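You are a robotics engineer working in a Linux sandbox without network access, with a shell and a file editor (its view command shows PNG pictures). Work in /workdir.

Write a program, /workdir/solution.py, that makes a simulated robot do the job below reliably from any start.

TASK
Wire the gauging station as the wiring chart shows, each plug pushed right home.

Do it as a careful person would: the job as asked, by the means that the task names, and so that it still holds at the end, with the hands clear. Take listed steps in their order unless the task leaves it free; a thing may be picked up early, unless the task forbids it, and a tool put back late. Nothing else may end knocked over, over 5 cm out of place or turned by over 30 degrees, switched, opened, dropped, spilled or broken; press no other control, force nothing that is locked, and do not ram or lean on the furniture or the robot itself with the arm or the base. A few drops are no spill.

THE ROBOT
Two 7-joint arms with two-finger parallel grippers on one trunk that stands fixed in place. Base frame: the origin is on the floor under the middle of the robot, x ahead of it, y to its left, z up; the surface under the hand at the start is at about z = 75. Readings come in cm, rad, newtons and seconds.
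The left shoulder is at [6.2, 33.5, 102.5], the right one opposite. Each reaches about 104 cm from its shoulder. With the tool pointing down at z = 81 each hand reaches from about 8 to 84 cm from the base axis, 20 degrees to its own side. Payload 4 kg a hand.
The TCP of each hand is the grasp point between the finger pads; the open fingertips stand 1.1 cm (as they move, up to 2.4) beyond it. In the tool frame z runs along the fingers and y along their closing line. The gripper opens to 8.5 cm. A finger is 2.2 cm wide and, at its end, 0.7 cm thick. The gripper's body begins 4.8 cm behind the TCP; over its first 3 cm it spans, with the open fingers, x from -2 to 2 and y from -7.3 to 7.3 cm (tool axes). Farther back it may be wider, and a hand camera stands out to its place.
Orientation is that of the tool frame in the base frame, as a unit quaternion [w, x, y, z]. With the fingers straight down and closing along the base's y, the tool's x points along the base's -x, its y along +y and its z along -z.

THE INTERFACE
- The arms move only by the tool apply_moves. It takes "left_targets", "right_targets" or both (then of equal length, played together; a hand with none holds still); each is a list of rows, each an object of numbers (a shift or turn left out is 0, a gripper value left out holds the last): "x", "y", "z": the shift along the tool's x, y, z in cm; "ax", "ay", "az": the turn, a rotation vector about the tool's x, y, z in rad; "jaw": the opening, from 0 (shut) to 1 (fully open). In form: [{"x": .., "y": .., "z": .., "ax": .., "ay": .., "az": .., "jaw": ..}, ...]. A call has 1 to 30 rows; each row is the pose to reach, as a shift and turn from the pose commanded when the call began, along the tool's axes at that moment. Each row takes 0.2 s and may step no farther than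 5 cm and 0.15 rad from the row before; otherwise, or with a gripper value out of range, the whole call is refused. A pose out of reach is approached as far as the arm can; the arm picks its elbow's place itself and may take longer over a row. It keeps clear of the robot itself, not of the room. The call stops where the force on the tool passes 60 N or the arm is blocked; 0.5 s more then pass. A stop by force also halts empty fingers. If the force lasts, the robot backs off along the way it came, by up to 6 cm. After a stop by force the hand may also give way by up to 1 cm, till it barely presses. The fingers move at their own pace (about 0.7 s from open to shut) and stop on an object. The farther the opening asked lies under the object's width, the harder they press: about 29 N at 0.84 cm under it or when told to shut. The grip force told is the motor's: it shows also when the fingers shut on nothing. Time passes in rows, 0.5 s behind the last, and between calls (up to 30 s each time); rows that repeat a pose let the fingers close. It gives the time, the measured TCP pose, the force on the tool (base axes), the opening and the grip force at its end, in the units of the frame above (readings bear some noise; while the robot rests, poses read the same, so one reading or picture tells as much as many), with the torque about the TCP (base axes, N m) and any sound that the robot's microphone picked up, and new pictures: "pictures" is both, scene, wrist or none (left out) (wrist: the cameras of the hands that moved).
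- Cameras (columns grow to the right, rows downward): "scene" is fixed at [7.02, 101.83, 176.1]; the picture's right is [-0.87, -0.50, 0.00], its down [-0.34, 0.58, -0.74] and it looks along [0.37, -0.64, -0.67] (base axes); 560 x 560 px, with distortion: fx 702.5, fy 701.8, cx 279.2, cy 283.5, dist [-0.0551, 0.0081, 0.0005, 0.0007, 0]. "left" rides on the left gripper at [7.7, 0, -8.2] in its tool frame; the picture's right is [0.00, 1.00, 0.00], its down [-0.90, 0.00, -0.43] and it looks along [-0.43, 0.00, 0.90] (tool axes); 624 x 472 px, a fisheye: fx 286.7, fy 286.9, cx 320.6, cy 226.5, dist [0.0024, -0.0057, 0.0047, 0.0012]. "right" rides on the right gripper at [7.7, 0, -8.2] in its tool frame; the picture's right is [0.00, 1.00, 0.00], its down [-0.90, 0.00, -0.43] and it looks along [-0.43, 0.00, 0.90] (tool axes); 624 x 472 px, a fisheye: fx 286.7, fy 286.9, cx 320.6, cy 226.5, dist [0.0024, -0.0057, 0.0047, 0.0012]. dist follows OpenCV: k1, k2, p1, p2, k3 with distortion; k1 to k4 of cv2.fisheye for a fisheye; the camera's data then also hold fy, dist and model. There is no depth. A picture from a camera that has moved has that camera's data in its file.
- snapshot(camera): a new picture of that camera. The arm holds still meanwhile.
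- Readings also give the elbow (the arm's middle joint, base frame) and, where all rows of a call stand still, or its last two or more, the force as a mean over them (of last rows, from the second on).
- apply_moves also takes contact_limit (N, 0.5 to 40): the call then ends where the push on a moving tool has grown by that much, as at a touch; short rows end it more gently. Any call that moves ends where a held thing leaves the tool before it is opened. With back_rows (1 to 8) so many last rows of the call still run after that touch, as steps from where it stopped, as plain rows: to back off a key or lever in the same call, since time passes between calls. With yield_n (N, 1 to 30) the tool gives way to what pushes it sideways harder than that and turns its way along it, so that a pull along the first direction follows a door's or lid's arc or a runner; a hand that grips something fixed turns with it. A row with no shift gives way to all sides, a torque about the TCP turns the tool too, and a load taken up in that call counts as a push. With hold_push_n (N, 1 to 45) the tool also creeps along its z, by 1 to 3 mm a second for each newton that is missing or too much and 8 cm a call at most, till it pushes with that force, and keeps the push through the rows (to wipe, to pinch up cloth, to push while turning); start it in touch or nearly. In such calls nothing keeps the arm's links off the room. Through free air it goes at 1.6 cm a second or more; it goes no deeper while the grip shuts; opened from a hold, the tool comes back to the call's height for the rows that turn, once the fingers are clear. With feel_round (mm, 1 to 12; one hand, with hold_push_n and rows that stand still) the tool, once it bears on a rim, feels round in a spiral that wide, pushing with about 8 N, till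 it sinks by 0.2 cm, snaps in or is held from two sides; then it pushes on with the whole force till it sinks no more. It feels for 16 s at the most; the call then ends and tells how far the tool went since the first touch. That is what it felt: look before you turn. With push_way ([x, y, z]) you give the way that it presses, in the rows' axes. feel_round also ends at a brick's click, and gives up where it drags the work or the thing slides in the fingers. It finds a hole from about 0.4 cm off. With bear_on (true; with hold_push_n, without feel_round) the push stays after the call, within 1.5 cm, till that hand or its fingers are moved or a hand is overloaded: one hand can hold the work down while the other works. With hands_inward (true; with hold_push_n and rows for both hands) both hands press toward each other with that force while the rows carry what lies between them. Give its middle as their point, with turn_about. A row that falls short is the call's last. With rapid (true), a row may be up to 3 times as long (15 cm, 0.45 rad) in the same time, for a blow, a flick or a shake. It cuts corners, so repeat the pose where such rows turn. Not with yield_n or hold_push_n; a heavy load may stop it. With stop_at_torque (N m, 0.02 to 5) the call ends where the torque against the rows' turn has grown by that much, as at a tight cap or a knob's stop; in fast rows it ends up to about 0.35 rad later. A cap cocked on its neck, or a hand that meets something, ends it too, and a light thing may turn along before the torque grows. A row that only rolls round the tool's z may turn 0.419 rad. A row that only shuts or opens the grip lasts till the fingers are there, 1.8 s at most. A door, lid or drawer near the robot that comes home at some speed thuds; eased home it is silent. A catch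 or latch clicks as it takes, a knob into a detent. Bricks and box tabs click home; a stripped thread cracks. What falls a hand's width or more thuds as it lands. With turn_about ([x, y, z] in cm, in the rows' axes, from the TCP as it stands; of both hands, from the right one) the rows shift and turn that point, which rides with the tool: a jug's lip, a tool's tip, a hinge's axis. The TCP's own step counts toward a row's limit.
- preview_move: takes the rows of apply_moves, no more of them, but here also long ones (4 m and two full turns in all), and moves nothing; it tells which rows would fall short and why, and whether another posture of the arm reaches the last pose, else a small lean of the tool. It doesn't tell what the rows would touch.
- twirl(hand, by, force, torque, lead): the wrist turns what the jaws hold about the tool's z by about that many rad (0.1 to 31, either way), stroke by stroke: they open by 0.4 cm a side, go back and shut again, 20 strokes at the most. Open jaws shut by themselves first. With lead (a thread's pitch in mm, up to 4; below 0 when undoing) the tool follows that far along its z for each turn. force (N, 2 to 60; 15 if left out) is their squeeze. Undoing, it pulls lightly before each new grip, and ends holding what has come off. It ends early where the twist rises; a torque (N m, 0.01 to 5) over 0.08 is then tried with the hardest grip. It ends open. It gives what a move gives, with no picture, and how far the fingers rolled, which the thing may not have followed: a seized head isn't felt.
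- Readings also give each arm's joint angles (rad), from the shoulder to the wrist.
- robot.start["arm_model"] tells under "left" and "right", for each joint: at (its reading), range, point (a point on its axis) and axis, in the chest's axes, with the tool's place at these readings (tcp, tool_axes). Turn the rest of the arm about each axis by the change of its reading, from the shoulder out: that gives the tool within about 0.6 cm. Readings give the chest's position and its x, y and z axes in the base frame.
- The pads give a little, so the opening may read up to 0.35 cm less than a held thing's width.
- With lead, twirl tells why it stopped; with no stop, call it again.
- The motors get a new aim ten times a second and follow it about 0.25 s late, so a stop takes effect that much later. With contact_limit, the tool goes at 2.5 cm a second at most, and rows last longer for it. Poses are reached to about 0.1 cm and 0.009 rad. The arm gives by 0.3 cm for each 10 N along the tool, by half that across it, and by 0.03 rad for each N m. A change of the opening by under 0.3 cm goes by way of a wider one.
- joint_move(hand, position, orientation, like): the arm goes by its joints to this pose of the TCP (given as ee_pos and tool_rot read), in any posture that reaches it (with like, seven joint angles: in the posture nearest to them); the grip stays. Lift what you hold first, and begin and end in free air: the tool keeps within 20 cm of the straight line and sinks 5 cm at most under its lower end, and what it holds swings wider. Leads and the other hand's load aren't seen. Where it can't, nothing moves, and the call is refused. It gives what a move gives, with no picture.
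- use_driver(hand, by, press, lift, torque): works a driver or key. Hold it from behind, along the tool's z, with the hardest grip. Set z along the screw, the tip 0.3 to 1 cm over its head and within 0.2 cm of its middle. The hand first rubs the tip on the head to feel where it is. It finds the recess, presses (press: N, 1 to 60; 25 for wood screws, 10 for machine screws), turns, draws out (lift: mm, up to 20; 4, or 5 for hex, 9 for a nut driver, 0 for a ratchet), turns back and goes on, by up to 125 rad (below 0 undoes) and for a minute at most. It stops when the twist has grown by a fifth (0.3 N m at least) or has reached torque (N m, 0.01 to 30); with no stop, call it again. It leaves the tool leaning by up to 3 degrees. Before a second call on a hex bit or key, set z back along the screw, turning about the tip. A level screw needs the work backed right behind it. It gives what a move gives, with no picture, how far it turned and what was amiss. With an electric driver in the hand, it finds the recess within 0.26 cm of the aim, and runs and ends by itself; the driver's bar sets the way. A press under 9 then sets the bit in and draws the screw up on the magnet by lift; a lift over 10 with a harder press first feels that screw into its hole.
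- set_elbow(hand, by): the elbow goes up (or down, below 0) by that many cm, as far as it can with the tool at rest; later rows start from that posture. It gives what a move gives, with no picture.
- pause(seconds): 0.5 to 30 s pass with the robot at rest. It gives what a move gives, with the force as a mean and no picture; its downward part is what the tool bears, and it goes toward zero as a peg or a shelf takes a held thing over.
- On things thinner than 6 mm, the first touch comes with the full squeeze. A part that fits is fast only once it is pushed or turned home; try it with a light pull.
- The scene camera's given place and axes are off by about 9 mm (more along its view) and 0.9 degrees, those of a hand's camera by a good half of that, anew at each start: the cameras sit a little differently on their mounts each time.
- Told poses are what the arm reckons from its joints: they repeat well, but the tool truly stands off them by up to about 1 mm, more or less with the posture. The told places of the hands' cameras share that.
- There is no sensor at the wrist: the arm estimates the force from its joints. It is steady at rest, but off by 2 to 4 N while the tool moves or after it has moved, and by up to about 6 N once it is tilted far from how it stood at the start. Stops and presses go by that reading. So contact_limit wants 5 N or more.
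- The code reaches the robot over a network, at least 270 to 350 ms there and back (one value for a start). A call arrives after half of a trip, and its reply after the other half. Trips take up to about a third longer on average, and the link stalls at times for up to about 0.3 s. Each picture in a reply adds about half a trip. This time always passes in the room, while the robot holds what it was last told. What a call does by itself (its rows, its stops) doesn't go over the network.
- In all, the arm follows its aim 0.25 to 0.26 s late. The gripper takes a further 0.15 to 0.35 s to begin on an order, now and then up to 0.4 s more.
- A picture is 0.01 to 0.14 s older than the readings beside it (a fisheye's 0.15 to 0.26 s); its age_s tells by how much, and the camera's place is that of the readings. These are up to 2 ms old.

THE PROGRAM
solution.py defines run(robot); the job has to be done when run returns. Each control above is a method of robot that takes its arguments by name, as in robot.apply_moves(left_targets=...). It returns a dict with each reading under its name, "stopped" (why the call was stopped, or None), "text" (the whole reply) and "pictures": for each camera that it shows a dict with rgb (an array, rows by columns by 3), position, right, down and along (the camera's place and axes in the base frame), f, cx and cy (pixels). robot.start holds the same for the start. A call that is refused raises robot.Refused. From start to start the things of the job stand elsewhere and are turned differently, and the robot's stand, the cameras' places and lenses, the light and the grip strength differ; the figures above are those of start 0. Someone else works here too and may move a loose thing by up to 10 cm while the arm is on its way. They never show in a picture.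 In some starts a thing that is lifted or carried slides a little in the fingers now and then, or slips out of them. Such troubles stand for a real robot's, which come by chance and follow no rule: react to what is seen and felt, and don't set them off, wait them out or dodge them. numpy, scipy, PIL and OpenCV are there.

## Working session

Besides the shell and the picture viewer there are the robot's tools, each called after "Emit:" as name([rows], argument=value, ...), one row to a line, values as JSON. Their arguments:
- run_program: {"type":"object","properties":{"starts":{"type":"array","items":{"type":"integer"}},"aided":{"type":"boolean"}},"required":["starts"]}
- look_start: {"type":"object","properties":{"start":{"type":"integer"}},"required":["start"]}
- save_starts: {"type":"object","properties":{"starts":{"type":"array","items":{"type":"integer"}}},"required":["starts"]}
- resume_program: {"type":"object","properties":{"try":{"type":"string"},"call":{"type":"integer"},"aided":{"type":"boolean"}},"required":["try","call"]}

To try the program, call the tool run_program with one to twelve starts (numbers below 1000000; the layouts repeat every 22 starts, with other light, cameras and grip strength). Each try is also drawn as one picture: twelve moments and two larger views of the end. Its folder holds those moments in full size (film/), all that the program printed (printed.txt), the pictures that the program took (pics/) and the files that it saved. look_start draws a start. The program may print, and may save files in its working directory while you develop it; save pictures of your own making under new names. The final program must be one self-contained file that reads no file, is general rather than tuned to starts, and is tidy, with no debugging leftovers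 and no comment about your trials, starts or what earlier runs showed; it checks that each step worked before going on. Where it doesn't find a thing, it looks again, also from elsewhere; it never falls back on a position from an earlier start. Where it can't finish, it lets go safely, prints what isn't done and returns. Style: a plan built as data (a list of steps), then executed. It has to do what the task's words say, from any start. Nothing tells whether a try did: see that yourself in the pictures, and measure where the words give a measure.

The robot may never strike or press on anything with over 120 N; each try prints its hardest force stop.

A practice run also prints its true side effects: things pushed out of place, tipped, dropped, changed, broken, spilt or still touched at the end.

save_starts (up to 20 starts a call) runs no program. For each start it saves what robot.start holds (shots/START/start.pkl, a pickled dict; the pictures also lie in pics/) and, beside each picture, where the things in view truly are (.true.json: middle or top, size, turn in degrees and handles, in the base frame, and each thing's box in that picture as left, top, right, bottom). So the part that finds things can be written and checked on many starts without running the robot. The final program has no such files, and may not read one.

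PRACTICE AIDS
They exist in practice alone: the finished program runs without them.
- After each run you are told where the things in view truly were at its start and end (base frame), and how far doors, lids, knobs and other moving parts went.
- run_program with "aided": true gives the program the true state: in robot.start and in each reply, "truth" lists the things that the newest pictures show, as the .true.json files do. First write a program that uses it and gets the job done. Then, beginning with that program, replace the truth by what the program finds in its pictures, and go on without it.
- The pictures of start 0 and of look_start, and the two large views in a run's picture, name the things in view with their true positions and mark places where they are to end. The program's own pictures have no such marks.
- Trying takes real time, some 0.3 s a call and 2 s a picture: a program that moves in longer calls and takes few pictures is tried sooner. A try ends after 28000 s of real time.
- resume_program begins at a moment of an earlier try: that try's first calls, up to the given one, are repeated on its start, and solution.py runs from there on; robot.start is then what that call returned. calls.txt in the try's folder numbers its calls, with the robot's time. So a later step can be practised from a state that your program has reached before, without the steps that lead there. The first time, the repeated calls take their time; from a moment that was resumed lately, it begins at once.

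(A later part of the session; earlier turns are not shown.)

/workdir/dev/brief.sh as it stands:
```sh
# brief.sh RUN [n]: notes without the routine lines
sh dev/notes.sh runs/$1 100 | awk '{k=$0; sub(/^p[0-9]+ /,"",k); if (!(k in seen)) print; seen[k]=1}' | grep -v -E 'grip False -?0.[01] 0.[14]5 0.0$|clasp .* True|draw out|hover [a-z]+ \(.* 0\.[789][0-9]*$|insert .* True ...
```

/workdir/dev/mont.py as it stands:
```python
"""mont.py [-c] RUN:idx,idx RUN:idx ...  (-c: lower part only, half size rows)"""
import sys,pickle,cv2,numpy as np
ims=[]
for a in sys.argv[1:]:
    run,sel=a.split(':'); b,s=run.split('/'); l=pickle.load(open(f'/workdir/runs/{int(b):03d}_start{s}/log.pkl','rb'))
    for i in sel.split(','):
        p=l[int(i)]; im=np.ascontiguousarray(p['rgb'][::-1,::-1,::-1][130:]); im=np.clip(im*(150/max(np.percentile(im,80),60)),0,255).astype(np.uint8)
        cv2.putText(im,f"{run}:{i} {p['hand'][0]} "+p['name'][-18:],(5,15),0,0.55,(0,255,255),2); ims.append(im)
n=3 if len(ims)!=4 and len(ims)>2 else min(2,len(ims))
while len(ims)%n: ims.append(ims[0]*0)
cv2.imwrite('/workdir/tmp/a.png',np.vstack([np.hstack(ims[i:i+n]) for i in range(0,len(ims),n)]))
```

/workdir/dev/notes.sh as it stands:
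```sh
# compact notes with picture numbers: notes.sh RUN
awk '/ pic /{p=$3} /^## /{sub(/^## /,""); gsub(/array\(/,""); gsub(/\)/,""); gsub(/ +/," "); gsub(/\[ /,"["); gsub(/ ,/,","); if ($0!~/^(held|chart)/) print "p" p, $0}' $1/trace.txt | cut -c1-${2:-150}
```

Emit:
run_program(starts=[68,72,82,67,69,73,74,76,77,80,81,84])

```text
start 68: the program ran to its end; ended at 4461 s after 1784 calls; force stops 1, the hardest at 224 N; side effects: none; picture: runs/017_start68/film.png
truly, at the start (base frame, cm): green lead middle [30.6, -10.8, 75.2]; green plug middle [28.9, 16.6, 75.7], turned -36.0 degrees; green plug middle [32.2, -38.2, 75.7], turned -63.0 degrees; white lead middle [42.1, -20.2, 75.2]; white plug middle [37.0, 7.0, 75.7], turned -132.0 degrees; white plug middle [47.2, -47.4, 75.7], turned -20.0 degrees; red lead middle [39.2, 3.4, 75.3]; red plug middle [36.7, 30.8, 75.7], turned -6.0 degrees; red plug middle [41.2, -24.0, 75.7], turned -61.0 degrees; blue lead middle [56.2, -23.0, 75.3]; blue plug middle [54.4, 4.3, 76.1], turned 8.0 degrees; blue plug middle [57.2, -50.4, 75.7], turned -176.0 degrees; black lead middle [55.7, 2.9, 75.3]; black plug middle [53.2, 30.3, 75.7], turned -31.0 degrees; black plug middle [57.2, -24.2, 75.7], turned -13.0 degrees; yellow lead middle [52.6, -11.4, 75.3]
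truly, at the end (base frame, cm): green lead middle [51.0, 3.5, 77.3]; green plug middle [59.7, 17.6, 79.1], turned 148.0 degrees; green plug middle [59.8, 4.0, 78.9], turned 177.0 degrees; white lead middle [42.1, -20.2, 75.2]; white plug middle [37.0, 7.0, 75.7], turned -127.0 degrees; white plug middle [47.2, -47.4, 75.7], turned -31.0 degrees; red lead middle [49.4, 7.8, 77.0]; red plug middle [59.7, 25.3, 78.9], turned 14.0 degrees; red plug middle [59.7, 0.0, 79.0], turned -111.0 degrees; blue lead middle [49.4, -0.5, 77.1]; blue plug middle [59.7, 13.8, 79.0], turned 61.0 degrees; blue plug middle [59.7, -3.9, 79.0], turned 87.0 degrees; black lead middle [48.1, -18.1, 77.0]; black plug middle [54.0, -8.8, 76.3], turned 40.0 degrees; black plug middle [60.0, -37.0, 79.0], turned -94.0 degrees; yellow lead middle [47.7, 5.2, 76.5]
the black plug is not where it can be taken
the right arm was stopped: stopped (right hand): the force on the tool passed its limit at 224 N (the readings are from after the stop); the commanded pose is now the measured one
the black plug lies where the fingers cannot get at it
the fingers did not get the plug in start sensor alone
the fingers did not get the black plug alone
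the black plug for unit start is not in sight
the fingers did not get the white plug alone
Not done: unit lamp, unit start, signal lamp

start 72: the program ran to its end; ended at 750 s after 306 calls; force stops 0; side effects: none; picture: runs/017_start72/film.png
truly, at the start (base frame, cm): green lead middle [30.8, 14.1, 75.2]; green plug middle [31.4, 41.6, 75.7], turned -40.0 degrees; green plug middle [30.2, -13.4, 75.7], turned -68.0 degrees; white lead middle [38.9, -8.2, 75.2]; white plug middle [38.2, 19.5, 75.7], turned -107.0 degrees; white plug middle [39.7, -35.9, 75.7], turned -41.0 degrees; red lead middle [49.4, 12.7, 75.4]; red plug middle [42.4, 39.1, 75.7], turned -166.0 degrees; red plug middle [55.6, -13.9, 75.8], turned 11.0 degrees; blue lead middle [44.5, 0.3, 75.3]; blue plug middle [46.2, 27.7, 75.7], turned -96.0 degrees; blue plug middle [43.5, -27.2, 75.7], turned -76.0 degrees; black lead middle [48.6, 15.8, 75.2]; black plug middle [48.2, 43.5, 75.7], turned -11.0 degrees; black plug middle [49.0, -11.8, 75.7], turned -93.0 degrees; yellow lead middle [53.4, -3.5, 75.2]
truly, at the end (base frame, cm): green lead middle [45.7, 19.1, 76.9]; green plug middle [59.7, 27.6, 79.1], turned 162.0 degrees; green plug middle [59.7, 14.0, 79.1], turned -5.0 degrees; white lead middle [45.7, -9.6, 76.8]; white plug middle [60.0, -2.0, 79.0], turned -105.0 degrees; white plug middle [60.0, -16.0, 79.0], turned 84.0 degrees; red lead middle [47.5, 19.6, 76.9]; red plug middle [59.7, 35.2, 79.1], turned -91.0 degrees; red plug middle [59.8, 10.0, 79.0], turned 89.0 degrees; blue lead middle [46.5, 11.5, 77.0]; blue plug middle [59.7, 23.8, 79.1], turned -92.0 degrees; blue plug middle [59.7, 6.0, 79.1], turned -6.0 degrees; black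 lead middle [45.9, -17.1, 76.8]; black plug middle [60.0, -6.0, 79.0], turned -90.0 degrees; black plug middle [60.0, -27.0, 79.0], turned -94.0 degrees; yellow lead middle [47.5, 15.0, 77.1]
Done: every plug is home.

start 82: the program ran to its end; ended at 1013 s after 410 calls; force stops 0; side effects: none; picture: runs/017_start82/film.png
truly, at the start (base frame, cm): green lead middle [36.1, 19.3, 75.2]; green plug middle [39.7, 46.5, 75.7], turned -46.0 degrees; green plug middle [32.6, -8.0, 75.7], turned -74.0 degrees; white lead middle [36.7, -6.7, 75.2]; white plug middle [39.1, 20.9, 75.7], turned -113.0 degrees; white plug middle [34.4, -34.3, 75.7], turned -47.0 degrees; red lead middle [42.4, 10.9, 75.2]; red plug middle [43.2, 38.4, 75.7], turned -46.0 degrees; red plug middle [41.7, -16.5, 75.7], turned -49.0 degrees; blue lead middle [53.5, -3.7, 75.2]; blue plug middle [58.4, 23.3, 75.7], turned -106.0 degrees; blue plug middle [48.6, -30.7, 75.7], turned -99.0 degrees; black lead middle [46.5, 1.5, 75.2]; black plug middle [49.0, 29.1, 75.7], turned -68.0 degrees; black plug middle [43.9, -26.1, 75.7], turned -105.0 degrees; yellow lead middle [51.4, 4.6, 75.2]
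truly, at the end (base frame, cm): green lead middle [45.6, 24.8, 76.8]; green plug middle [59.7, 32.6, 79.1], turned 180.0 degrees; green plug middle [59.7, 19.0, 79.1], turned -25.0 degrees; white lead middle [45.7, -4.7, 76.8]; white plug middle [60.0, 3.0, 79.0], turned 102.0 degrees; white plug middle [60.0, -11.0, 79.0], turned 86.0 degrees; red lead middle [46.7, 26.1, 76.7]; red plug middle [59.7, 40.2, 79.1], turned -92.0 degrees; red plug middle [59.7, 15.0, 79.1], turned 53.0 degrees; blue lead middle [52.8, 13.1, 76.7]; blue plug middle [59.8, 28.8, 79.1], turned -90.0 degrees; blue plug middle [59.7, 11.0, 79.1], turned -140.0 degrees; black lead middle [46.0, -12.4, 76.7]; black plug middle [60.0, -1.0, 79.0], turned -147.0 degrees; black plug middle [60.0, -22.0, 79.0], turned -96.0 degrees; yellow lead middle [50.5, 18.9, 76.7]
the yellow plug did not snap into unit 4
Done: every plug is home.

start 67: the program ran to its end; ended at 1098 s after 424 calls; force stops 0; side effects: none; picture: runs/017_start67/film.png
truly, at the start (base frame, cm): green lead middle [35.8, -8.1, 75.2]; green plug middle [32.5, 19.1, 75.7], turned -32.0 degrees; green plug middle [39.1, -35.4, 75.7], turned -59.0 degrees; white lead middle [42.5, -3.5, 75.2]; white plug middle [41.8, 24.2, 75.7], turned -110.0 degrees; white plug middle [43.3, -31.1, 75.7], turned -36.0 degrees; red lead middle [44.2, 5.1, 75.2]; red plug middle [43.9, 32.6, 75.7], turned -56.0 degrees; red plug middle [44.5, -22.3, 75.7], turned -46.0 degrees; blue lead middle [50.1, -8.8, 75.2]; blue plug middle [50.8, 18.6, 75.7], turned -55.0 degrees; blue plug middle [49.3, -36.3, 75.7], turned -68.0 degrees; black lead middle [52.0, 8.9, 75.2]; black plug middle [49.6, 36.5, 75.7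], turned -57.0 degrees; black plug middle [54.3, -18.7, 75.7], turned -95.0 degrees; yellow lead middle [57.6, -11.3, 75.2]
truly, at the end (base frame, cm): green lead middle [50.6, 15.3, 76.9]; green plug middle [64.8, 22.6, 79.0], turned 68.0 degrees; green plug middle [64.8, 9.0, 79.0], turned 73.0 degrees; white lead middle [50.7, -14.9, 76.7]; white plug middle [65.0, -7.0, 79.0], turned -95.0 degrees; white plug middle [65.0, -21.0, 79.0], turned 98.0 degrees; red lead middle [51.7, 16.2, 76.7]; red plug middle [64.8, 30.2, 79.0], turned -90.0 degrees; red plug middle [64.8, 5.0, 79.0], turned 22.0 degrees; blue lead middle [51.8, 6.2, 77.0]; blue plug middle [64.8, 18.8, 79.0], turned -107.0 degrees; blue plug middle [64.8, 1.0, 79.0], turned 127.0 degrees; black lead middle [54.4, -24.0, 76.5]; black plug middle [65.0, -11.0, 79.0], turned 121.0 degrees; black plug middle [65.0, -32.0, 79.0], turned -32.0 degrees; yellow lead middle [53.6, 9.0, 77.4]
the fingers did not get the blue plug alone
the black plug for unit start is not in sight
Done: every plug is home.

start 69: the program ran to its end; ended at 787 s after 311 calls; force stops 0; side effects: none; picture: runs/017_start69/film.png
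truly, at the start (base frame, cm): green lead middle [40.9, 5.0, 75.2]; green plug middle [39.8, 32.4, 75.7], turned -37.0 degrees; green plug middle [42.1, -22.5, 75.7], turned -64.0 degrees; white lead middle [49.3, -3.6, 75.2]; white plug middle [49.0, 24.1, 75.7], turned -108.0 degrees; white plug middle [49.6, -31.3, 75.7], turned -42.0 degrees; red lead middle [50.1, 22.7, 75.2]; red plug middle [48.0, 50.1, 75.7], turned -31.0 degrees; red plug middle [51.9, -4.7, 75.7], turned -16.0 degrees; blue lead middle [53.8, 9.3, 75.2]; blue plug middle [55.1, 36.8, 75.7], turned -105.0 degrees; blue plug middle [52.5, -18.1, 75.7], turned -74.0 degrees; black lead middle [68.0, 23.0, 75.2]; black plug middle [68.5, 50.7, 75.7], turned -63.0 degrees; black plug middle [67.3, -4.7, 75.7], turned -101.0 degrees; yellow lead middle [58.9, 0.5, 75.2]
truly, at the end (base frame, cm): green lead middle [55.6, 25.2, 76.7]; green plug middle [69.8, 32.6, 79.0], turned 84.0 degrees; green plug middle [69.8, 19.0, 79.0], turned -92.0 degrees; white lead middle [55.7, -4.7, 76.7]; white plug middle [70.0, 3.0, 79.0], turned 84.0 degrees; white plug middle [70.0, -11.0, 79.0], turned 132.0 degrees; red lead middle [57.6, 24.6, 76.8]; red plug middle [69.8, 40.2, 79.0], turned 87.0 degrees; red plug middle [69.8, 15.0, 79.0], turned -91.0 degrees; blue lead middle [55.9, 18.9, 76.8]; blue plug middle [69.8, 28.8, 79.0], turned -90.0 degrees; blue plug middle [69.8, 11.0, 79.0], turned -92.0 degrees; black lead middle [56.0, -12.7, 76.8]; black plug middle [70.0, -1.0, 79.0], turned -90.0 degrees; black plug middle [70.0, -22.0, 79.0], turned 96.0 degrees; yellow lead middle [57.3, 21.0, 76.6]
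Done: every plug is home.

start 73: the program ran to its end; ended at 1032 s after 432 calls; force stops 0; side effects: none; picture: runs/017_start73/film.png
truly, at the start (base frame, cm): green lead middle [35.7, -0.5, 75.2]; green plug middle [32.2, 26.8, 75.7], turned -6.0 degrees; green plug middle [39.3, -27.7, 75.7], turned -34.0 degrees; white lead middle [43.8, -1.7, 75.3]; white plug middle [41.9, 25.3, 75.7], turned -3.0 degrees; white plug middle [44.5, -28.8, 75.7], turned -88.0 degrees; red lead middle [43.1, 10.3, 75.3]; red plug middle [49.6, 37.0, 75.7], turned -57.0 degrees; red plug middle [36.4, -16.4, 75.8], turned -107.0 degrees; blue lead middle [61.3, 10.8, 75.2]; blue plug middle [59.5, 38.2, 75.7], turned 20.0 degrees; blue plug middle [63.1, -16.7, 75.7], turned 47.0 degrees; black lead middle [55.0, 12.2, 75.3]; black plug middle [55.2, 39.9, 75.7], turned -24.0 degrees; black plug middle [56.9, -15.4, 75.7], turned -80.0 degrees; yellow lead middle [55.7, 3.1, 75.2]
truly, at the end (base frame, cm): green lead middle [50.8, 18.7, 76.9]; green plug middle [64.8, 27.6, 79.0], turned -34.0 degrees; green plug middle [64.8, 14.0, 79.0], turned 70.0 degrees; white lead middle [50.7, -9.5, 76.7]; white plug middle [65.0, -2.0, 79.0], turned -118.0 degrees; white plug middle [65.0, -16.0, 79.0], turned 151.0 degrees; red lead middle [53.1, 18.3, 76.7]; red plug middle [64.8, 35.1, 79.0], turned -88.0 degrees; red plug middle [64.8, 10.0, 79.0], turned 74.0 degrees; blue lead middle [53.0, 14.7, 77.2]; blue plug middle [64.5, 23.9, 78.9], turned 134.0 degrees; blue plug middle [64.8, 6.0, 79.0], turned -92.0 degrees; black lead middle [51.2, -18.6, 76.9]; black plug middle [65.0, -6.0, 79.0], turned -90.0 degrees; black plug middle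 [65.0, -27.0, 79.0], turned 102.0 degrees; yellow lead middle [53.3, 14.5, 77.3]
the white plug slipped out of the fingers
Done: every plug is home.

start 74: the program ran to its end; ended at 841 s after 343 calls; force stops 0; side effects: none; picture: runs/017_start74/film.png
truly, at the start (base frame, cm): green lead middle [42.2, -5.7, 75.2]; green plug middle [42.0, 21.8, 75.7], turned -39.0 degrees; green plug middle [42.4, -33.2, 75.7], turned -66.0 degrees; white lead middle [46.9, -23.2, 75.2]; white plug middle [49.4, 4.4, 75.7], turned -114.0 degrees; white plug middle [44.5, -50.8, 75.7], turned -47.0 degrees; red lead middle [60.2, 1.8, 75.2]; red plug middle [54.1, 28.6, 75.7], turned 13.0 degrees; red plug middle [65.1, -25.2, 75.7], turned -176.0 degrees; blue lead middle [52.8, -23.0, 75.2]; blue plug middle [55.8, 4.3, 75.7], turned -110.0 degrees; blue plug middle [49.8, -50.4, 75.7], turned -74.0 degrees; black lead middle [60.5, -3.0, 75.5]; black plug middle [62.1, 23.9, 75.7], turned 11.0 degrees; black plug middle [57.8, -30.3, 75.7], turned 177.0 degrees; yellow lead middle [65.8, -15.6, 75.2]
truly, at the end (base frame, cm): green lead middle [55.7, 4.3, 76.8]; green plug middle [69.7, 12.6, 79.1], turned -179.0 degrees; green plug middle [69.7, -1.0, 79.1], turned 21.0 degrees; white lead middle [55.7, -24.6, 76.8]; white plug middle [70.0, -17.0, 79.0], turned -142.0 degrees; white plug middle [70.0, -31.0, 79.0], turned -20.0 degrees; red lead middle [59.3, 3.0, 77.2]; red plug middle [69.7, 20.2, 79.1], turned -88.0 degrees; red plug middle [69.7, -5.0, 79.1], turned 24.0 degrees; blue lead middle [56.3, -3.3, 77.1]; blue plug middle [69.7, 8.8, 79.1], turned -90.0 degrees; blue plug middle [69.7, -9.0, 79.1], turned -51.0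 degrees; black lead middle [55.9, -32.3, 76.9]; black plug middle [70.0, -21.0, 79.0], turned -90.0 degrees; black plug middle [70.0, -42.0, 79.0], turned -90.0 degrees; yellow lead middle [63.3, -2.1, 76.5]
Done: every plug is home.

start 76: the program ran to its end; ended at 873 s after 365 calls; force stops 0; side effects: none; picture: runs/017_start76/film.png
truly, at the start (base frame, cm): green lead middle [31.2, -9.6, 75.2]; green plug middle [33.1, 17.8, 75.7], turned -43.0 degrees; green plug middle [29.2, -37.0, 75.7], turned -70.0 degrees; white lead middle [42.1, -13.7, 75.2]; white plug middle [39.3, 13.8, 75.7], turned -103.0 degrees; white plug middle [45.0, -41.3, 75.7], turned -36.0 degrees; red lead middle [38.1, 0.9, 75.2]; red plug middle [37.0, 28.3, 75.7], turned -42.0 degrees; red plug middle [39.3, -26.6, 75.7], turned -45.0 degrees; blue lead middle [53.7, -15.9, 75.3]; blue plug middle [58.6, 11.2, 75.8], turned -104.0 degrees; blue plug middle [49.6, -43.1, 75.7], turned 167.0 degrees; black lead middle [47.6, 5.3, 75.2]; black plug middle [47.2, 33.0, 75.7], turned -61.0 degrees; black plug middle [48.0, -22.4, 75.7], turned -98.0 degrees; yellow lead middle [57.5, -8.9, 75.2]
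truly, at the end (base frame, cm): green lead middle [45.7, 13.9, 77.0]; green plug middle [59.7, 22.6, 79.1], turned -92.0 degrees; green plug middle [59.8, 9.0, 79.0], turned -68.0 degrees; white lead middle [45.7, -15.3, 76.9]; white plug middle [60.0, -7.0, 79.0], turned -91.0 degrees; white plug middle [60.0, -21.0, 79.0], turned -75.0 degrees; red lead middle [46.8, 16.1, 76.8]; red plug middle [59.7, 30.2, 79.1], turned -92.0 degrees; red plug middle [59.7, 5.0, 79.1], turned 31.0 degrees; blue lead middle [47.9, 5.4, 78.0]; blue plug middle [59.7, 18.8, 79.0], turned 89.0 degrees; blue plug middle [59.7, 1.0, 79.1], turned 88.0 degrees; black lead middle [47.0, -20.0, 76.7]; black plug middle [60.0, -11.0, 79.0], turned 90.0 degrees; black plug middle [60.0, -32.0, 79.0], turned 90.0 degrees; yellow lead middle [51.1, 7.9, 76.4]
the left arm finds no way to [ 35. -22.  91.]
Done: every plug is home.

start 77: the program ran to its end; ended at 864 s after 334 calls; force stops 0; side effects: none; picture: runs/017_start77/film.png
truly, at the start (base frame, cm): green lead middle [35.4, -1.3, 75.2]; green plug middle [36.2, 26.1, 75.7], turned -41.0 degrees; green plug middle [34.7, -28.8, 75.7], turned -68.0 degrees; white lead middle [44.8, -14.5, 75.3]; white plug middle [41.1, 12.8, 75.7], turned -87.0 degrees; white plug middle [49.5, -41.7, 75.7], turned 0.0 degrees; red lead middle [44.3, 2.2, 75.2]; red plug middle [44.1, 29.6, 75.7], turned -105.0 degrees; red plug middle [44.3, -25.2, 75.7], turned -31.0 degrees; blue lead middle [48.4, -3.5, 75.2]; blue plug middle [48.0, 23.9, 75.7], turned -101.0 degrees; blue plug middle [48.7, -31.0, 75.7], turned -65.0 degrees; black lead middle [61.5, 2.9, 75.2]; black plug middle [61.5, 30.6, 75.7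], turned -62.0 degrees; black plug middle [61.4, -24.8, 75.7], turned -99.0 degrees; yellow lead middle [58.7, -12.9, 75.2]
truly, at the end (base frame, cm): green lead middle [50.6, 14.9, 76.9]; green plug middle [64.7, 22.6, 79.1], turned -141.0 degrees; green plug middle [64.7, 9.0, 79.1], turned 40.0 degrees; white lead middle [50.7, -15.0, 76.9]; white plug middle [65.0, -7.0, 79.0], turned -90.0 degrees; white plug middle [65.0, -21.0, 79.0], turned -37.0 degrees; red lead middle [53.2, 13.0, 77.1]; red plug middle [64.7, 30.1, 79.0], turned -86.0 degrees; red plug middle [64.7, 5.0, 79.1], turned -38.0 degrees; blue lead middle [51.2, 7.4, 77.0]; blue plug middle [64.7, 18.8, 79.1], turned -92.0 degrees; blue plug middle [64.8, 1.0, 79.0], turned -95.0 degrees; black lead middle [50.9, -22.3, 76.8]; black plug middle [65.0, -11.0, 79.0], turned -90.0 degrees; black plug middle [65.0, -32.0, 79.0], turned -105.0 degrees; yellow lead middle [52.6, 10.0, 77.2]
Done: every plug is home.

start 80: the program ran to its end; ended at 733 s after 296 calls; force stops 0; side effects: none; picture: runs/017_start80/film.png
truly, at the start (base frame, cm): green lead middle [43.9, -1.6, 75.4]; green plug middle [47.2, 25.6, 75.7], turned -157.0 degrees; green plug middle [41.3, -28.7, 75.7], turned -87.0 degrees; white lead middle [43.8, -11.0, 75.4]; white plug middle [47.2, 16.3, 75.7], turned -16.0 degrees; white plug middle [39.3, -38.0, 75.7], turned -158.0 degrees; red lead middle [51.6, 3.5, 75.2]; red plug middle [52.6, 30.9, 75.7], turned -45.0 degrees; red plug middle [50.7, -24.0, 75.7], turned -46.0 degrees; blue lead middle [54.3, -10.7, 75.2]; blue plug middle [56.6, 16.7, 75.7], turned -107.0 degrees; blue plug middle [52.0, -38.1, 75.7], turned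 -19.0 degrees; black lead middle [60.0, -2.4, 75.2]; black plug middle [61.2, 25.2, 75.7], turned -69.0 degrees; black plug middle [54.1, -29.0, 75.7], turned -25.0 degrees; yellow lead middle [61.7, -11.2, 75.2]
truly, at the end (base frame, cm): green lead middle [56.2, 6.6, 77.2]; green plug middle [69.7, 17.5, 79.0], turned -142.0 degrees; green plug middle [69.7, 4.0, 79.1], turned 60.0 degrees; white lead middle [55.6, -19.5, 76.9]; white plug middle [70.0, -12.0, 79.0], turned 90.0 degrees; white plug middle [70.0, -26.0, 79.0], turned 90.0 degrees; red lead middle [57.0, 10.3, 76.7]; red plug middle [69.7, 25.2, 79.1], turned -92.0 degrees; red plug middle [69.7, 0.0, 79.1], turned 45.0 degrees; blue lead middle [55.8, 6.5, 76.8]; blue plug middle [69.7, 13.8, 79.1], turned -92.0 degrees; blue plug middle [69.7, -4.0, 79.0], turned -31.0 degrees; black lead middle [56.0, -27.2, 76.7]; black plug middle [70.0, -16.0, 79.0], turned -99.0 degrees; black plug middle [70.0, -37.0, 79.0], turned -94.0 degrees; yellow lead middle [58.4, 4.6, 77.3]
truly, parts that move: brown mailer right front ear turns from 90 (shut) to 0 (open) degrees: -0 at the start, -0 to -0 on the way, -0 at the end
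Done: every plug is home.

start 81: the program ran to its end; ended at 798 s after 321 calls; force stops 0; side effects: none; picture: runs/017_start81/film.png
truly, at the start (base frame, cm): green lead middle [32.6, -4.5, 75.4]; green plug middle [33.0, 22.6, 75.7], turned -1.0 degrees; green plug middle [33.9, -31.4, 75.7], turned 174.0 degrees; white lead middle [32.9, -7.1, 75.3]; white plug middle [37.7, 20.2, 75.8], turned -99.0 degrees; white plug middle [29.1, -34.5, 75.7], turned -45.0 degrees; red lead middle [38.4, 5.3, 75.2]; red plug middle [35.1, 32.6, 75.7], turned -49.0 degrees; red plug middle [41.8, -21.9, 75.7], turned -34.0 degrees; blue lead middle [57.2, -5.1, 75.2]; blue plug middle [56.5, 22.4, 75.7], turned -154.0 degrees; blue plug middle [57.9, -32.5, 75.7], turned -63.0 degrees; black lead middle [53.6, 14.4, 75.3]; black plug middle [57.9, 41.8, 75.7], turned -40.0 degrees; black plug middle [48.4, -12.7, 75.7], turned -105.0 degrees; yellow lead middle [50.9, -0.5, 75.2]
truly, at the end (base frame, cm): green lead middle [45.5, 16.0, 76.9]; green plug middle [59.7, 22.6, 79.1], turned -155.0 degrees; green plug middle [59.7, 9.0, 79.1], turned -88.0 degrees; white lead middle [45.7, -14.8, 76.8]; white plug middle [60.0, -7.0, 79.0], turned -157.0 degrees; white plug middle [60.0, -21.0, 79.0], turned -93.0 degrees; red lead middle [46.7, 16.2, 76.6]; red plug middle [59.7, 30.2, 79.0], turned -89.0 degrees; red plug middle [59.7, 5.0, 79.0], turned 29.0 degrees; blue lead middle [52.4, 2.7, 76.8]; blue plug middle [59.8, 18.8, 79.0], turned -90.0 degrees; blue plug middle [59.7, 1.0, 79.1], turned 39.0 degrees; black lead middle [46.0, -22.4, 76.7]; black plug middle [60.0, -11.0, 79.0], turned -104.0 degrees; black plug middle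 [60.0, -32.0, 79.0], turned 98.0 degrees; yellow lead middle [48.9, 9.7, 77.1]
the yellow plug is not where it can be taken
Done: every plug is home.

start 84: the program ran to its end; ended at 797 s after 324 calls; force stops 0; side effects: none; picture: runs/017_start84/film.png
truly, at the start (base frame, cm): green lead middle [44.1, 3.6, 75.2]; green plug middle [46.4, 31.0, 75.7], turned -44.0 degrees; green plug middle [41.9, -23.8, 75.7], turned -71.0 degrees; white lead middle [45.6, -12.8, 75.2]; white plug middle [47.2, 14.9, 75.7], turned -112.0 degrees; white plug middle [44.0, -40.4, 75.7], turned -46.0 degrees; red lead middle [53.2, -3.5, 75.2]; red plug middle [55.8, 23.9, 75.7], turned -37.0 degrees; red plug middle [50.6, -30.9, 75.7], turned -48.0 degrees; blue lead middle [63.2, -25.2, 75.2]; blue plug middle [68.4, 1.8, 75.7], turned -97.0 degrees; blue plug middle [58.1, -52.2, 75.7], turned -118.0 degrees; black lead middle [60.6, 3.6, 75.3]; black plug middle [62.3, 31.3, 75.7], turned -141.0 degrees; black plug middle [58.6, -24.0, 75.8], turned -97.0 degrees; yellow lead middle [59.6, -13.5, 75.5]
truly, at the end (base frame, cm): green lead middle [55.7, 4.3, 76.9]; green plug middle [69.7, 12.6, 79.1], turned -177.0 degrees; green plug middle [69.7, -1.0, 79.1], turned 41.0 degrees; white lead middle [55.7, -24.8, 76.9]; white plug middle [70.0, -17.0, 79.0], turned -117.0 degrees; white plug middle [70.0, -31.0, 79.0], turned 67.0 degrees; red lead middle [56.8, 5.9, 76.7]; red plug middle [69.7, 20.2, 79.1], turned -92.0 degrees; red plug middle [69.7, -5.0, 79.1], turned 51.0 degrees; blue lead middle [58.3, -6.1, 77.2]; blue plug middle [69.7, 8.8, 79.1], turned -89.0 degrees; blue plug middle [69.7, -9.0, 79.1], turned -160.0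 degrees; black lead middle [55.9, -32.2, 76.7]; black plug middle [70.0, -21.0, 79.0], turned -103.0 degrees; black plug middle [70.0, -42.0, 79.0], turned -94.0 degrees; yellow lead middle [57.8, -1.1, 76.9]
Done: every plug is home.
```

```bash
cd /workdir; grep -n -B14 -A6 "224 N" runs/017_start68/trace.txt | cut -c1-230 | head -60; sh dev/brief.sh 017_start68 70
```

```text
429-348 880.4 joint right [ 45.39 -16.42  99.45] F [ 2.7  1.2 -1.3] w 2.57 lean 0.49 ey -17 pick>hover>go_above>travel 
430-349 883.6 joint right [48.83  2.21 90.98] F [-0.3 -0.4 -1.5] w 2.57 lean 0.31 ey -13 pick>hover>go_above>travel 
431-350 885.2 apply right [48.86  2.18 83.72] F [0.8 1.8 0.5] w 2.57 lean 0.30 ey -11 pick>hover 
432-351 pic 63 right pick>hover>look_closely
433-## hover black (array([0.1 , 0.61, 0.  ]), 0.06, 0.82)
434-352 888.4 apply right [48.97  2.78 83.02] F [ 0.2  0.1 -1. ] w 2.57 lean 0.29 ey -11 pick>grip 
435-353 889.5 apply right [48.97  2.8  81.02] F [ 2.1 -0.4 -2.2] w 2.57 lean 0.29 ey -11 pick>grip>lower 
436-354 891.4 apply right [49.01  2.78 78.83] F [ 2.4 -0.4 -0.2] w 2.57 lean 0.28 ey -10 pick>grip>lower 
437-355 893.6 apply right [49.    2.82 78.06] F [ 0.4 -0.2 -0.3] w 2.57 lean 0.28 ey -10 pick>grip>lower 
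438-## grip False 0.0 0.45 0.0
439-356 895.6 apply right [49.    2.81 78.06] F [ 0.2  0.  -0.4] w 1.39 lean 0.28 ey -10 pick>grip>clasp 
440-357 pic 64 right pick>grip>clasp
441-## clasp 1.39 True
442-358 898.6 apply right [49.34  1.51 91.02] F [-0.2 -0.3 -1.4] w 1.39 lean 0.29 ey -14 pick 
443:359 902.6 joint right [ 48.85   1.75 104.22] F [-7.1  1.4 38.9] w 0.0 lean 0.28 ey -20 insert>travel ['stopped (right hand): the force on the tool passed its limit at 224 N (the readings are from after the stop); the commanded
444:## the right arm was stopped: stopped (right hand): the force on the tool passed its limit at 224 N (the readings are from after the stop); the commanded pose is now the measured one
445-360 909.5 apply right [ 48.97   0.67 102.03] F [ 0.4  1.8 -1.6] w 0.0 lean 0.29 ey -19 recover>release 
446-361 911.0 apply right [ 48.72   0.88 105.68] F [-0.3  3.1 -1.3] w 0.0 lean 0.28 ey -20 recover>release 
447-362 913.0 joint right [ 46.11 -30.79 104.84] F [0.7 0.5 0. ] w 0.0 lean 0.31 ey -25 survey>travel 
448-363 pic 65 right survey
449-## black unit start [array([34.09,  7.54, -1.25,  0.7 ])]
450-## the black plug lies where the fingers cannot get at it
p14 rake yellow [9.74 4.7 1.43 1.7 0. 0. ]
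p16 rake blue [21.29 7.45 1.86 4.45 0. 0. ]
p17 rake black [49.06 4.32 -1.71 2.12 0. 0. ]
p20 yellow unit 4 [[63.74, 12.49, -1.72, 0.84], [9.54, 8.5, 1.31, 0.83]]
p22 yellow probe B [[9.54, 8.5, 1.31, 0.83]]
p26 blue unit 3 [[74.73, 4.38, -1.4, 0.84], [21.14, 16.26, 1.98, 0.87]]
p28 blue probe D [[21.14, 16.26, 1.98, 0.87]]
p31 red unit 2 [[49.15, 20.41, -1.49, 0.9 ], [-5.62, 24.91, 1.69, 0.95]]
p33 red probe A [[-5.62, 24.91, 1.69, 0.95]]
p37 green unit 1 [[63.53, 29.39, -1.51, 0.91], [8.53, 32.6, 1.66, 0.94]]
p39 green probe C [[8.53, 32.6, 1.66, 0.94]]
p42 black start sensor [[48.4, 9.33, -1.25, 0.85], [-4.9, 8.44, 1.43, 0.95]]
p44 tow [75.29 14. 39.77] 0.2 0.0 None
p50 black unit start [[32.77, 14.3, 1.6, 0.69]]
p52 clasp 1.39 False
p52 comb 1 0.0
p53 hover black ([-2.72, -1.17, 0. ], 2.36, 0.62
p54 hover black ([0.83, 0.91, 0. ], -3.05, 0.54
p55 hover black ([-1.02, -0.83, 0. ], 3.05, 0.59
p56 hover black ([0.85, 0.6, 0. ], -3.06, 0.55
p56 the black plug is not where it can be taken
p56 black unit start [[26.29, 13.13, 1.08, 0.69]]
p57 hover black ([0.37, 0.46, 0. ], 0.08, 0.6
p57 comb -1 0.0
p58 hover black ([-0.53, -0.62, 0. ], 0.17, 0.59
p59 hover black None
p62 black unit start [[22.22, 12.63, 1.57, 0.7 ]]
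p64 the right arm was stopped: stopped (right hand: the force on the tool passed its limit at 224 N 
p65 black unit start [[34.09, 7.54, -1.25, 0.7 ]]
p65 the black plug lies where the fingers cannot get at it
p65 clasp 0.0 False
p65 the fingers did not get the plug in start sensor alone
p71 black start sensor [[62.69, 2., -0.11, 0.61], [33.86, 7.51, -1.08, 0.82]]
p72 hover black ([0.04, 0.59, 0. ], 0.0, 0.62
p73 hover black ([-0.06, -0.11, 0. ], 0.0, 0.64
p74 hover black ([0.04, -0.01, 0. ], 0.0, 0.63
p74 the fingers did not get the black plug alone
p80 black unit start [[33.86, 7.51, -1.08, 0.81], [63.99, 2.02, -0.14, 0.6 ]]
p80 black start sensor [[63.99, 2.02, -0.14, 0.6 ], [33.86, 7.51, -1.08, 0.81]]
p81 hover black ([0.04, 2.29, 0. ], 0.06, 0.64
p82 hover black ([-0.06, -0.58, 0. ], -0.03, 0.63
p83 hover black ([0.04, 0.12, 0. ], 0.0, 0.63
p90 black unit start [[33.86, 7.51, -1.08, 0.82]]
p90 the black plug for unit start is not in sight
p90 white signal lamp [[72.75, 14.34, -1.4, 0.94], [17.99, 24.66, 1.75, 0.89]]
p93 the fingers did not get the white plug alone
p94 white unit lamp [[17.92, 24.63, 1.75, 0.86], [72.55, 14.32, -1.37, 0.94]]
p98 white signal lamp [[72.55, 14.32, -1.37, 0.95], [17.98, 24.63, 1.75, 0.77]]
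p100 comb -1 0.1
p102 white signal lamp [[72.56, 14.29, -1.37, 0.89], [17.83, 24.66, 1.75, 0.89]]
p106 white unit lamp [[17.92, 24.66, 1.75, 0.89], [72.55, 14.32, -1.37, 0.95]]
p110 white signal lamp [[72.55, 14.32, -1.37, 0.93], [17.88, 24.63, 1.75, 0.87]]
p114 white unit lamp [[17.98, 24.63, 1.75, 0.91], [72.61, 14.32, -1.37, 0.89]]
p121 inspect ['unit lamp', 'unit start', 'signal lamp'] []
p124 black unit start [[34.01, 7.42, -1.02, 0.74]]
p130 black start sensor [[33.86, 7.51, -1.08, 0.8 ]]
p130 black unit start [[33.86, 7.51, -1.08, 0.8 ]]
p130 white signal lamp [[72.45, 14.23, -1.34, 0.92], [17.98, 24.63, 1.75, 0.92]]
p134 white unit lamp [[17.98, 24.7, 1.75, 0.9 ], [72.61, 14.32, -1.37, 0.93]]
p138 white signal lamp [[72.57, 14.29, -1.37, 0.91], [17.91, 24.7, 1.75, 0.91]]
p142 white signal lamp [[72.61, 14.32, -1.37, 0.95], [17.93, 24.66, 1.75, 0.85]]
p146 white unit lamp [[17.97, 24.63, 1.75, 0.93], [72.61, 14.32, -1.37, 0.9 ]]
p150 white signal lamp [[72.6, 14.29, -1.37, 0.9 ], [17.92, 24.66, 1.75, 0.88]]
p154 white unit lamp [[17.98, 24.63, 1.75, 0.85], [72.61, 14.32, -1.37, 0.92]]
p164 black unit start [[34.04, 7.46, -1.02, 0.72]]
p170 black start sensor [[63.92, 2.02, -0.14, 0.61], [33.89, 7.51, -1.08, 0.8 ]]
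p171 hover black ([0.04, 2.19, 0. ], 0.06, 0.64
p172 hover black ([-0.06, -0.51, 0. ], -0.03, 0.64
p173 hover black ([0.04, 0.02, 0. ], 0.0, 0.63
p174 hover black ([0.04, 0.02, 0. ], 0.0, 0.64
```

```bash
cd /workdir && sh dev/notes.sh runs/017_start73 120 | grep -v "draw out"; grep -n -B3 -A3 "insert probe D" runs/017_start73/trace.txt | cut -c1-420
```

```text
p14 rake blue [-3.11 6.92 1.66 3.92 0. 0. ]
p15 rake blue [52.02 3.34 -1.48 1.45 0. 0. ]
p16 blue unit 3 [[51.41, 9.8, -1.89, 0.95], [-2.25, 10.97, 1.81, 0.96]]
p17 hover blue ([-0.1, -0.2, 0. ], -0.03, 0.97
p17 comb 1 0.0
p18 hover blue ([0.03, -0.08, 0. ], 0.0, 0.97
p18 grip False 0.0 0.45 0.0
p19 clasp 1.41 True
p19 insert unit 3 True [0.87 0.04 0.17]
p19 blue probe D [[-2.25, 10.97, 1.81, 0.96]]
p20 hover blue ([-0.41, -2.29, 0. ], 0.23, 0.97
p21 hover blue ([-0.03, 0.09, 0. ], 0.0, 0.97
p21 comb 1 0.65
p22 hover blue ([0., -0.01, 0. ], 0.0, 0.98
p22 comb -1 0.0
p23 hover blue ([1., -0.7, 0. ], 0.09, 0.97
p24 hover blue ([-0.07, 0.07, 0. ], 0.0, 0.98
p24 grip False 0.0 0.15 0.0
p25 clasp 1.41 True
p25 insert probe D True [0.3 -0.03 0.02]
p25 yellow unit 4 [[59.69, 13.98, -1.66, 0.98], [6.62, 8.49, 1.81, 0.89]]
p26 hover yellow ([-1.6, -1.1, 0. ], -0.11, 0.96
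p27 hover yellow ([0.03, 0.03, 0. ], 0.0, 0.97
p27 grip False 0.0 0.45 0.0
p27 clasp 1.84 False
p27 comb 1 0.62
p28 hover yellow ([-0.67, -0.27, 0. ], -0.06, 0.97
p28 grip False 0.0 0.15 0.0
p28 clasp 1.79 False
p28 comb -1 0.0
p29 hover yellow ([-0.27, 0.13, 0. ], 0.03, 0.97
p29 grip False 0.0 0.15 0.0
p30 clasp 1.41 True
p30 insert unit 4 True [0.4 0.04 0.05]
p30 yellow probe B [[6.62, 8.49, 1.81, 0.89]]
p31 hover yellow ([0.5, -4.12, 0. ], -0.2, 0.86
p32 hover yellow ([0., 0.06, 0. ], 0.0, 0.99
p32 grip False 0.0 0.45 1.08
p32 comb 1 0.0
p33 hover yellow ([-0.3, 0.12, 0. ], -0.03, 0.97
p33 grip False 0.0 0.45 0.0
p34 clasp 1.41 True
p34 insert probe B True [0.42 -0.05 0.06]
p35 red unit 2 [[51.71, 30.08, -1.89, 0.94], [-1.89, 17.02, 1.31, 0.94]]
p36 hover red ([-0.04, -0.35, 0. ], 0.03, 0.98
p36 grip False 0.0 0.45 0.0
p37 clasp 1.41 True
p37 insert unit 2 True [0.58 0.02 -0.06]
p37 red probe A [[-1.89, 17.02, 1.31, 0.94]]
p38 hover red ([-1.3, -3.29, 0. ], 0.09, 0.99
p39 hover red ([0.03, 0.17, 0. ], 0.0, 0.96
p39 grip False 0.0 0.15 0.0
p40 clasp 1.41 True
p40 insert probe A True [0.63 -0.05 -0.06]
p42 green unit 1 [[63.17, 27.18, -1.46, 0.94], [8.45, 34.37, 1.75, 0.95]]
p43 hover green ([0.04, -0.18, 0. ], 0.0, 0.98
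p43 grip False 0.0 0.15 0.0
p44 clasp 1.41 True
p44 insert unit 1 True [0.3 -0.02 0.08]
p44 green probe C [[8.45, 34.37, 1.75, 0.95]]
p45 hover green ([0.2, -2.73, 0. ], -0.35, 0.98
p46 hover green ([0.07, 0.07, 0. ], -0.03, 0.98
p46 grip False 0.0 0.15 0.0
p47 clasp 1.41 True
p47 insert probe C True [0.41 -0.03 0.07]
p53 black start sensor [[58.05, 11., -1.37, 0.93], [-13.86, 0.73, -1.75, 0.63]]
p54 hover black ([0.1, -0.18, 0. ], 0.0, 0.81
p54 grip False 0.0 0.15 0.0
p55 clasp 1.41 True
p55 tow [75.52 15.05 39.81] 0.2 0.0 None
p55 insert start sensor True [0.53 0.08 -0.02]
p56 black unit start [[39.05, 17.44, 1.54, 0.94]]
p57 hover black ([0.07, 0.28, 0. ], 0.0, 0.9
p57 grip False 0.0 0.15 0.0
p58 clasp 1.41 True
p58 insert unit start True [0.57 0.06 0.02]
p58 white signal lamp [[63.59, 22.05, -1.63, 0.92], [8.64, 24.22, 1.92, 0.79]]
p59 hover white ([-0.07, -0.17, 0. ], -0.03, 0.95
p59 grip False 0.0 0.45 0.0
p60 clasp 1.41 True
p60 tow [74.73 25.85 21.59] 0.2 0.0 stopped in row 6 (right hand: the held thing left the tool; the commanded pose is no
p60 the white plug slipped out of the fingers
p62 white signal lamp [[77.11, 24.62, -1.6, 0.93], [22.36, 20.87, 1.89, 0.77]]
p63 hover white ([0.03, 0.01, 0. ], 0.0, 0.94
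p63 grip False 0.0 0.15 0.0
p64 clasp 1.41 True
p64 tow [75.49 28.03 39.85] 0.2 0.0 None
p64 insert signal lamp True [0.56 0.04 -0.07]
p65 white unit lamp [[41.72, 21.73, 1.19, 0.86]]
p66 hover white ([0.19, 0.25, 0. ], -0.03, 0.76
p66 grip False 0.0 0.15 0.0
p67 clasp 1.41 True
p67 insert unit lamp True [0.61 0.04 0.03]
p71 inspect [] []
p71 Done: every plug is home.
152-124 290.1 apply left [61.86 23.84 86.4 ] F [ 1.   1.9 -1.2] w 1.41 lean 0.33 ey 36 insert 
153-125 293.1 apply left [61.84 23.83 80.83] F [1.8 1.7 0.1] w 1.41 lean 0.32 ey 36 insert 
154-126 297.5 apply left [64.35 23.78 80.93] F [-0.4  0.3 -1.6] w 1.41 lean 0.37 ey 37 insert ['the left tool went since the first touch: [0.84, 0.02, 0.02]', 'heard: snap', 'stopped in row 3 (left hand): it sank and bears again, or is held from two sides; the commanded pose is now the measured one']
155:## insert probe D True [ 0.3  -0.03  0.02]
156-127 299.4 apply left [64.35 23.78 80.93] F [-0.7  0.2 -0.6] w 2.48 lean 0.37 ey 37 insert>release 
157-128 300.8 apply left [64.41 23.82 84.91] F [ 1.5  2.4 -0.6] w 2.48 lean 0.39 ey 37 insert>release 
158-129 302.0 apply left [64.36 23.83 91.03] F [ 1.7  0.7 -0.4] w 2.48 lean 0.40 ey 37 insert>release>rise 
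```

```bash
cd /workdir && python dev/mont.py 17/68:45,51,52,57,62,63,64,65,72; sed -n 443,500p runs/017_start68/trace.txt | cut -c1-200; grep -n -E "^(35[6-9]|36[01]) " runs/017_start68/calls.txt | cut -c1-600
```

```text
359 902.6 joint right [ 48.85   1.75 104.22] F [-7.1  1.4 38.9] w 0.0 lean 0.28 ey -20 insert>travel ['stopped (right hand): the force on the tool passed its limit at 224 N (the readings are from afte
## the right arm was stopped: stopped (right hand): the force on the tool passed its limit at 224 N (the readings are from after the stop); the commanded pose is now the measured one
360 909.5 apply right [ 48.97   0.67 102.03] F [ 0.4  1.8 -1.6] w 0.0 lean 0.29 ey -19 recover>release 
361 911.0 apply right [ 48.72   0.88 105.68] F [-0.3  3.1 -1.3] w 0.0 lean 0.28 ey -20 recover>release 
362 913.0 joint right [ 46.11 -30.79 104.84] F [0.7 0.5 0. ] w 0.0 lean 0.31 ey -25 survey>travel 
363 pic 65 right survey
## black unit start [array([34.09,  7.54, -1.25,  0.7 ])]
## the black plug lies where the fingers cannot get at it
364 916.4 apply right [ 46.15 -30.74 104.78] F [1.4 1.2 0.4] w 0.0 lean 0.31 ey -25 recover>release 
365 917.9 apply right [ 46.14 -30.71 108.81] F [-0.1  5.2 -2. ] w 0.0 lean 0.30 ey -26 recover>release 
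366 920.9 joint right [ 54.14 -36.99  91.  ] F [ 0.8  2.5 -2.9] w 0.0 lean 0.31 ey -26 pull_free>unplug>travel 
367 923.3 apply right [ 59.21 -36.95  86.41] F [ 0.5  1.  -2. ] w 0.0 lean 0.35 ey -26 pull_free>unplug 
368 926.4 apply right [ 59.19 -36.92  80.88] F [ 1.6  1.6 -1.3] w 0.0 lean 0.33 ey -27 pull_free>unplug 
369 932.8 apply right [ 59.18 -36.91  80.9 ] F [ 1.7  0.6 -3.5] w 0.0 lean 0.33 ey -27 pull_free>unplug>clasp 
## clasp 0.0 False
## the fingers did not get the plug in start sensor alone
370 939.2 apply right [ 59.18 -36.93  80.9 ] F [ 1.3  1.2 -2.6] w 0.0 lean 0.33 ey -27 recover>release 
371 940.6 apply right [ 59.13 -36.94  84.93] F [ 1.   2.9 -1.7] w 0.0 lean 0.35 ey -26 recover>release 
372 941.9 apply right [ 59.07 -36.98  91.02] F [ 1.2  0.6 -2.3] w 0.0 lean 0.36 ey -26 recover>release>rise 
373 944.4 joint right [ 46.18 -30.64 104.84] F [ 2.1  1.  -0.9] w 0.0 lean 0.29 ey -26 survey>travel 
374 pic 66 right survey
375 950.6 joint right [ 42.03 -34.99 107.94] F [ 1.3  2.9 -2.9] w 0.0 lean 0.37 ey -22 survey>call_up>go_home>travel 
376 955.7 joint left [ 46.21  17.67 104.76] F [-2.1  1.1 -0.1] w 2.47 lean 0.31 ey 35 survey>travel 
377 pic 67 left survey
378 960.4 joint left [ 51.21   0.31 104.74] F [-0.9  0.4  0.7] w 2.47 lean 0.33 ey 23 survey>travel 
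379 pic 68 left survey
380 966.9 joint left [ 46.59  27.13 106.36] F [-1.  -0.8 -0.4] w 2.47 lean 0.50 ey 46 survey>call_up>go_home>travel 
381 970.1 joint left [ 41.97  53.95 107.98] F [-1.6 -1.9  0.7] w 2.47 lean 0.52 ey 47 survey>call_up>go_home>travel 
382 975.2 joint right [ 51.14 -17.06 104.79] F [ 0.6 -0.4 -1.1] w 0.0 lean 0.30 ey -21 survey>travel 
383 pic 69 right survey
384 982.4 joint right [ 42.   -35.06 107.99] F [-1.7  0.3 -2.7] w 0.0 lean 0.37 ey -22 survey>call_up>go_home>travel 
385 986.0 joint left [ 43.26  32.59 104.82] F [-1.3  0.3 -0.7] w 2.47 lean 0.29 ey 41 survey>travel 
386 pic 70 left survey
387 991.9 joint left [ 41.92  54.04 107.93] F [-0.7 -2.1  0. ] w 2.47 lean 0.52 ey 47 survey>call_up>go_home>travel 
388 996.3 joint right [ 43.13 -43.13 104.84] F [ 0.8  1.5 -0.5] w 0.0 lean 0.29 ey -28 survey>travel 
389 pic 71 right survey
## black start sensor [array([62.69,  2.  , -0.11,  0.61]), array([33.86,  7.51, -1.08,  0.82])]
390 1000.5 joint right [ 58.77 -37.52  90.94] F [ 1.6  1.7 -1.3] w 0.0 lean 0.32 ey -27 pick>hover>go_above>travel 
391 1002.1 apply right [ 58.71 -37.51  83.77] F [ 0.5  1.1 -3.2] w 0.0 lean 0.31 ey -27 pick>hover 
392 pic 72 right pick>hover>look_closely
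## hover black (array([0.04, 0.59, 0.  ]), 0.0, 0.62)
393 1004.1 apply right [ 58.72 -36.92  82.71] F [ 1.8  2.1 -2.9] w 0.0 lean 0.31 ey -27 pick>grip 
394 1005.1 apply right [ 58.7  -36.92  80.77] F [ 0.9  1.7 -2.7] w 0.0 lean 0.30 ey -27 pick>grip>lower 
395 1007.1 apply right [ 58.77 -36.94  78.52] F [ 1.1  3.  -1.9] w 0.0 lean 0.29 ey -27 pick>grip>lower 
396 1009.4 apply right [ 58.75 -36.92  77.78] F [ 1.6  3.9 -1.1] w 0.0 lean 0.28 ey -27 pick>grip>lower 
## grip False 0.0 0.15 0.0
397 1015.8 apply right [ 58.75 -36.91  77.79] F [ 0.3  3.8 -0.6] w 0.0 lean 0.28 ey -27 pick>grip>clasp 
## clasp 0.0 False
398 1022.3 apply right [ 58.75 -36.93  77.79] F [ 1.5  2.6 -0.3] w 0.0 lean 0.28 ey -27 pick>grip 
399 1023.9 apply right [ 58.72 -36.9   83.72] F [ 2.4  3.2 -2.5] w 0.0 lean 0.30 ey -27 pick>grip 
400 1025.3 apply right [ 58.72 -36.9   83.72] F [ 2.2  2.7 -2.1] w 0.0 lean 0.30 ey -27 pick>hover 
401 pic 73 right pick>hover>look_closely
## hover black (array([-0.06, -0.11,  0.  ]), 0.0, 0.64)
402 1027.4 apply right [ 58.65 -37.09  82.67] F [ 2.3  2.9 -2.7] w 0.0 lean 0.30 ey -27 pick>grip 
403 1028.4 apply right [ 58.64 -36.99  80.75] F [ 2.3  2.6 -1.9] w 0.0 lean 0.29 ey -27 pick>grip>lower 
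404 1030.2 apply right [ 58.67 -37.04  78.51] F [ 0.9  2.4 -1.9] w 0.0 lean 0.28 ey -28 pick>grip>lower 
405 1032.5 apply right [ 58.69 -36.98  77.69] F [ 1.4  1.8 -2.6] w 0.0 lean 0.27 ey -28 pick>grip>lower 
## grip False 0.0 0.15 0.0
356:356 895.6 s apply_moves
357:357 896.0 s snapshot
358:358 898.6 s apply_moves
359:359 902.6 s joint_move
360:360 909.5 s apply_moves
361:361 911.0 s apply_moves
```

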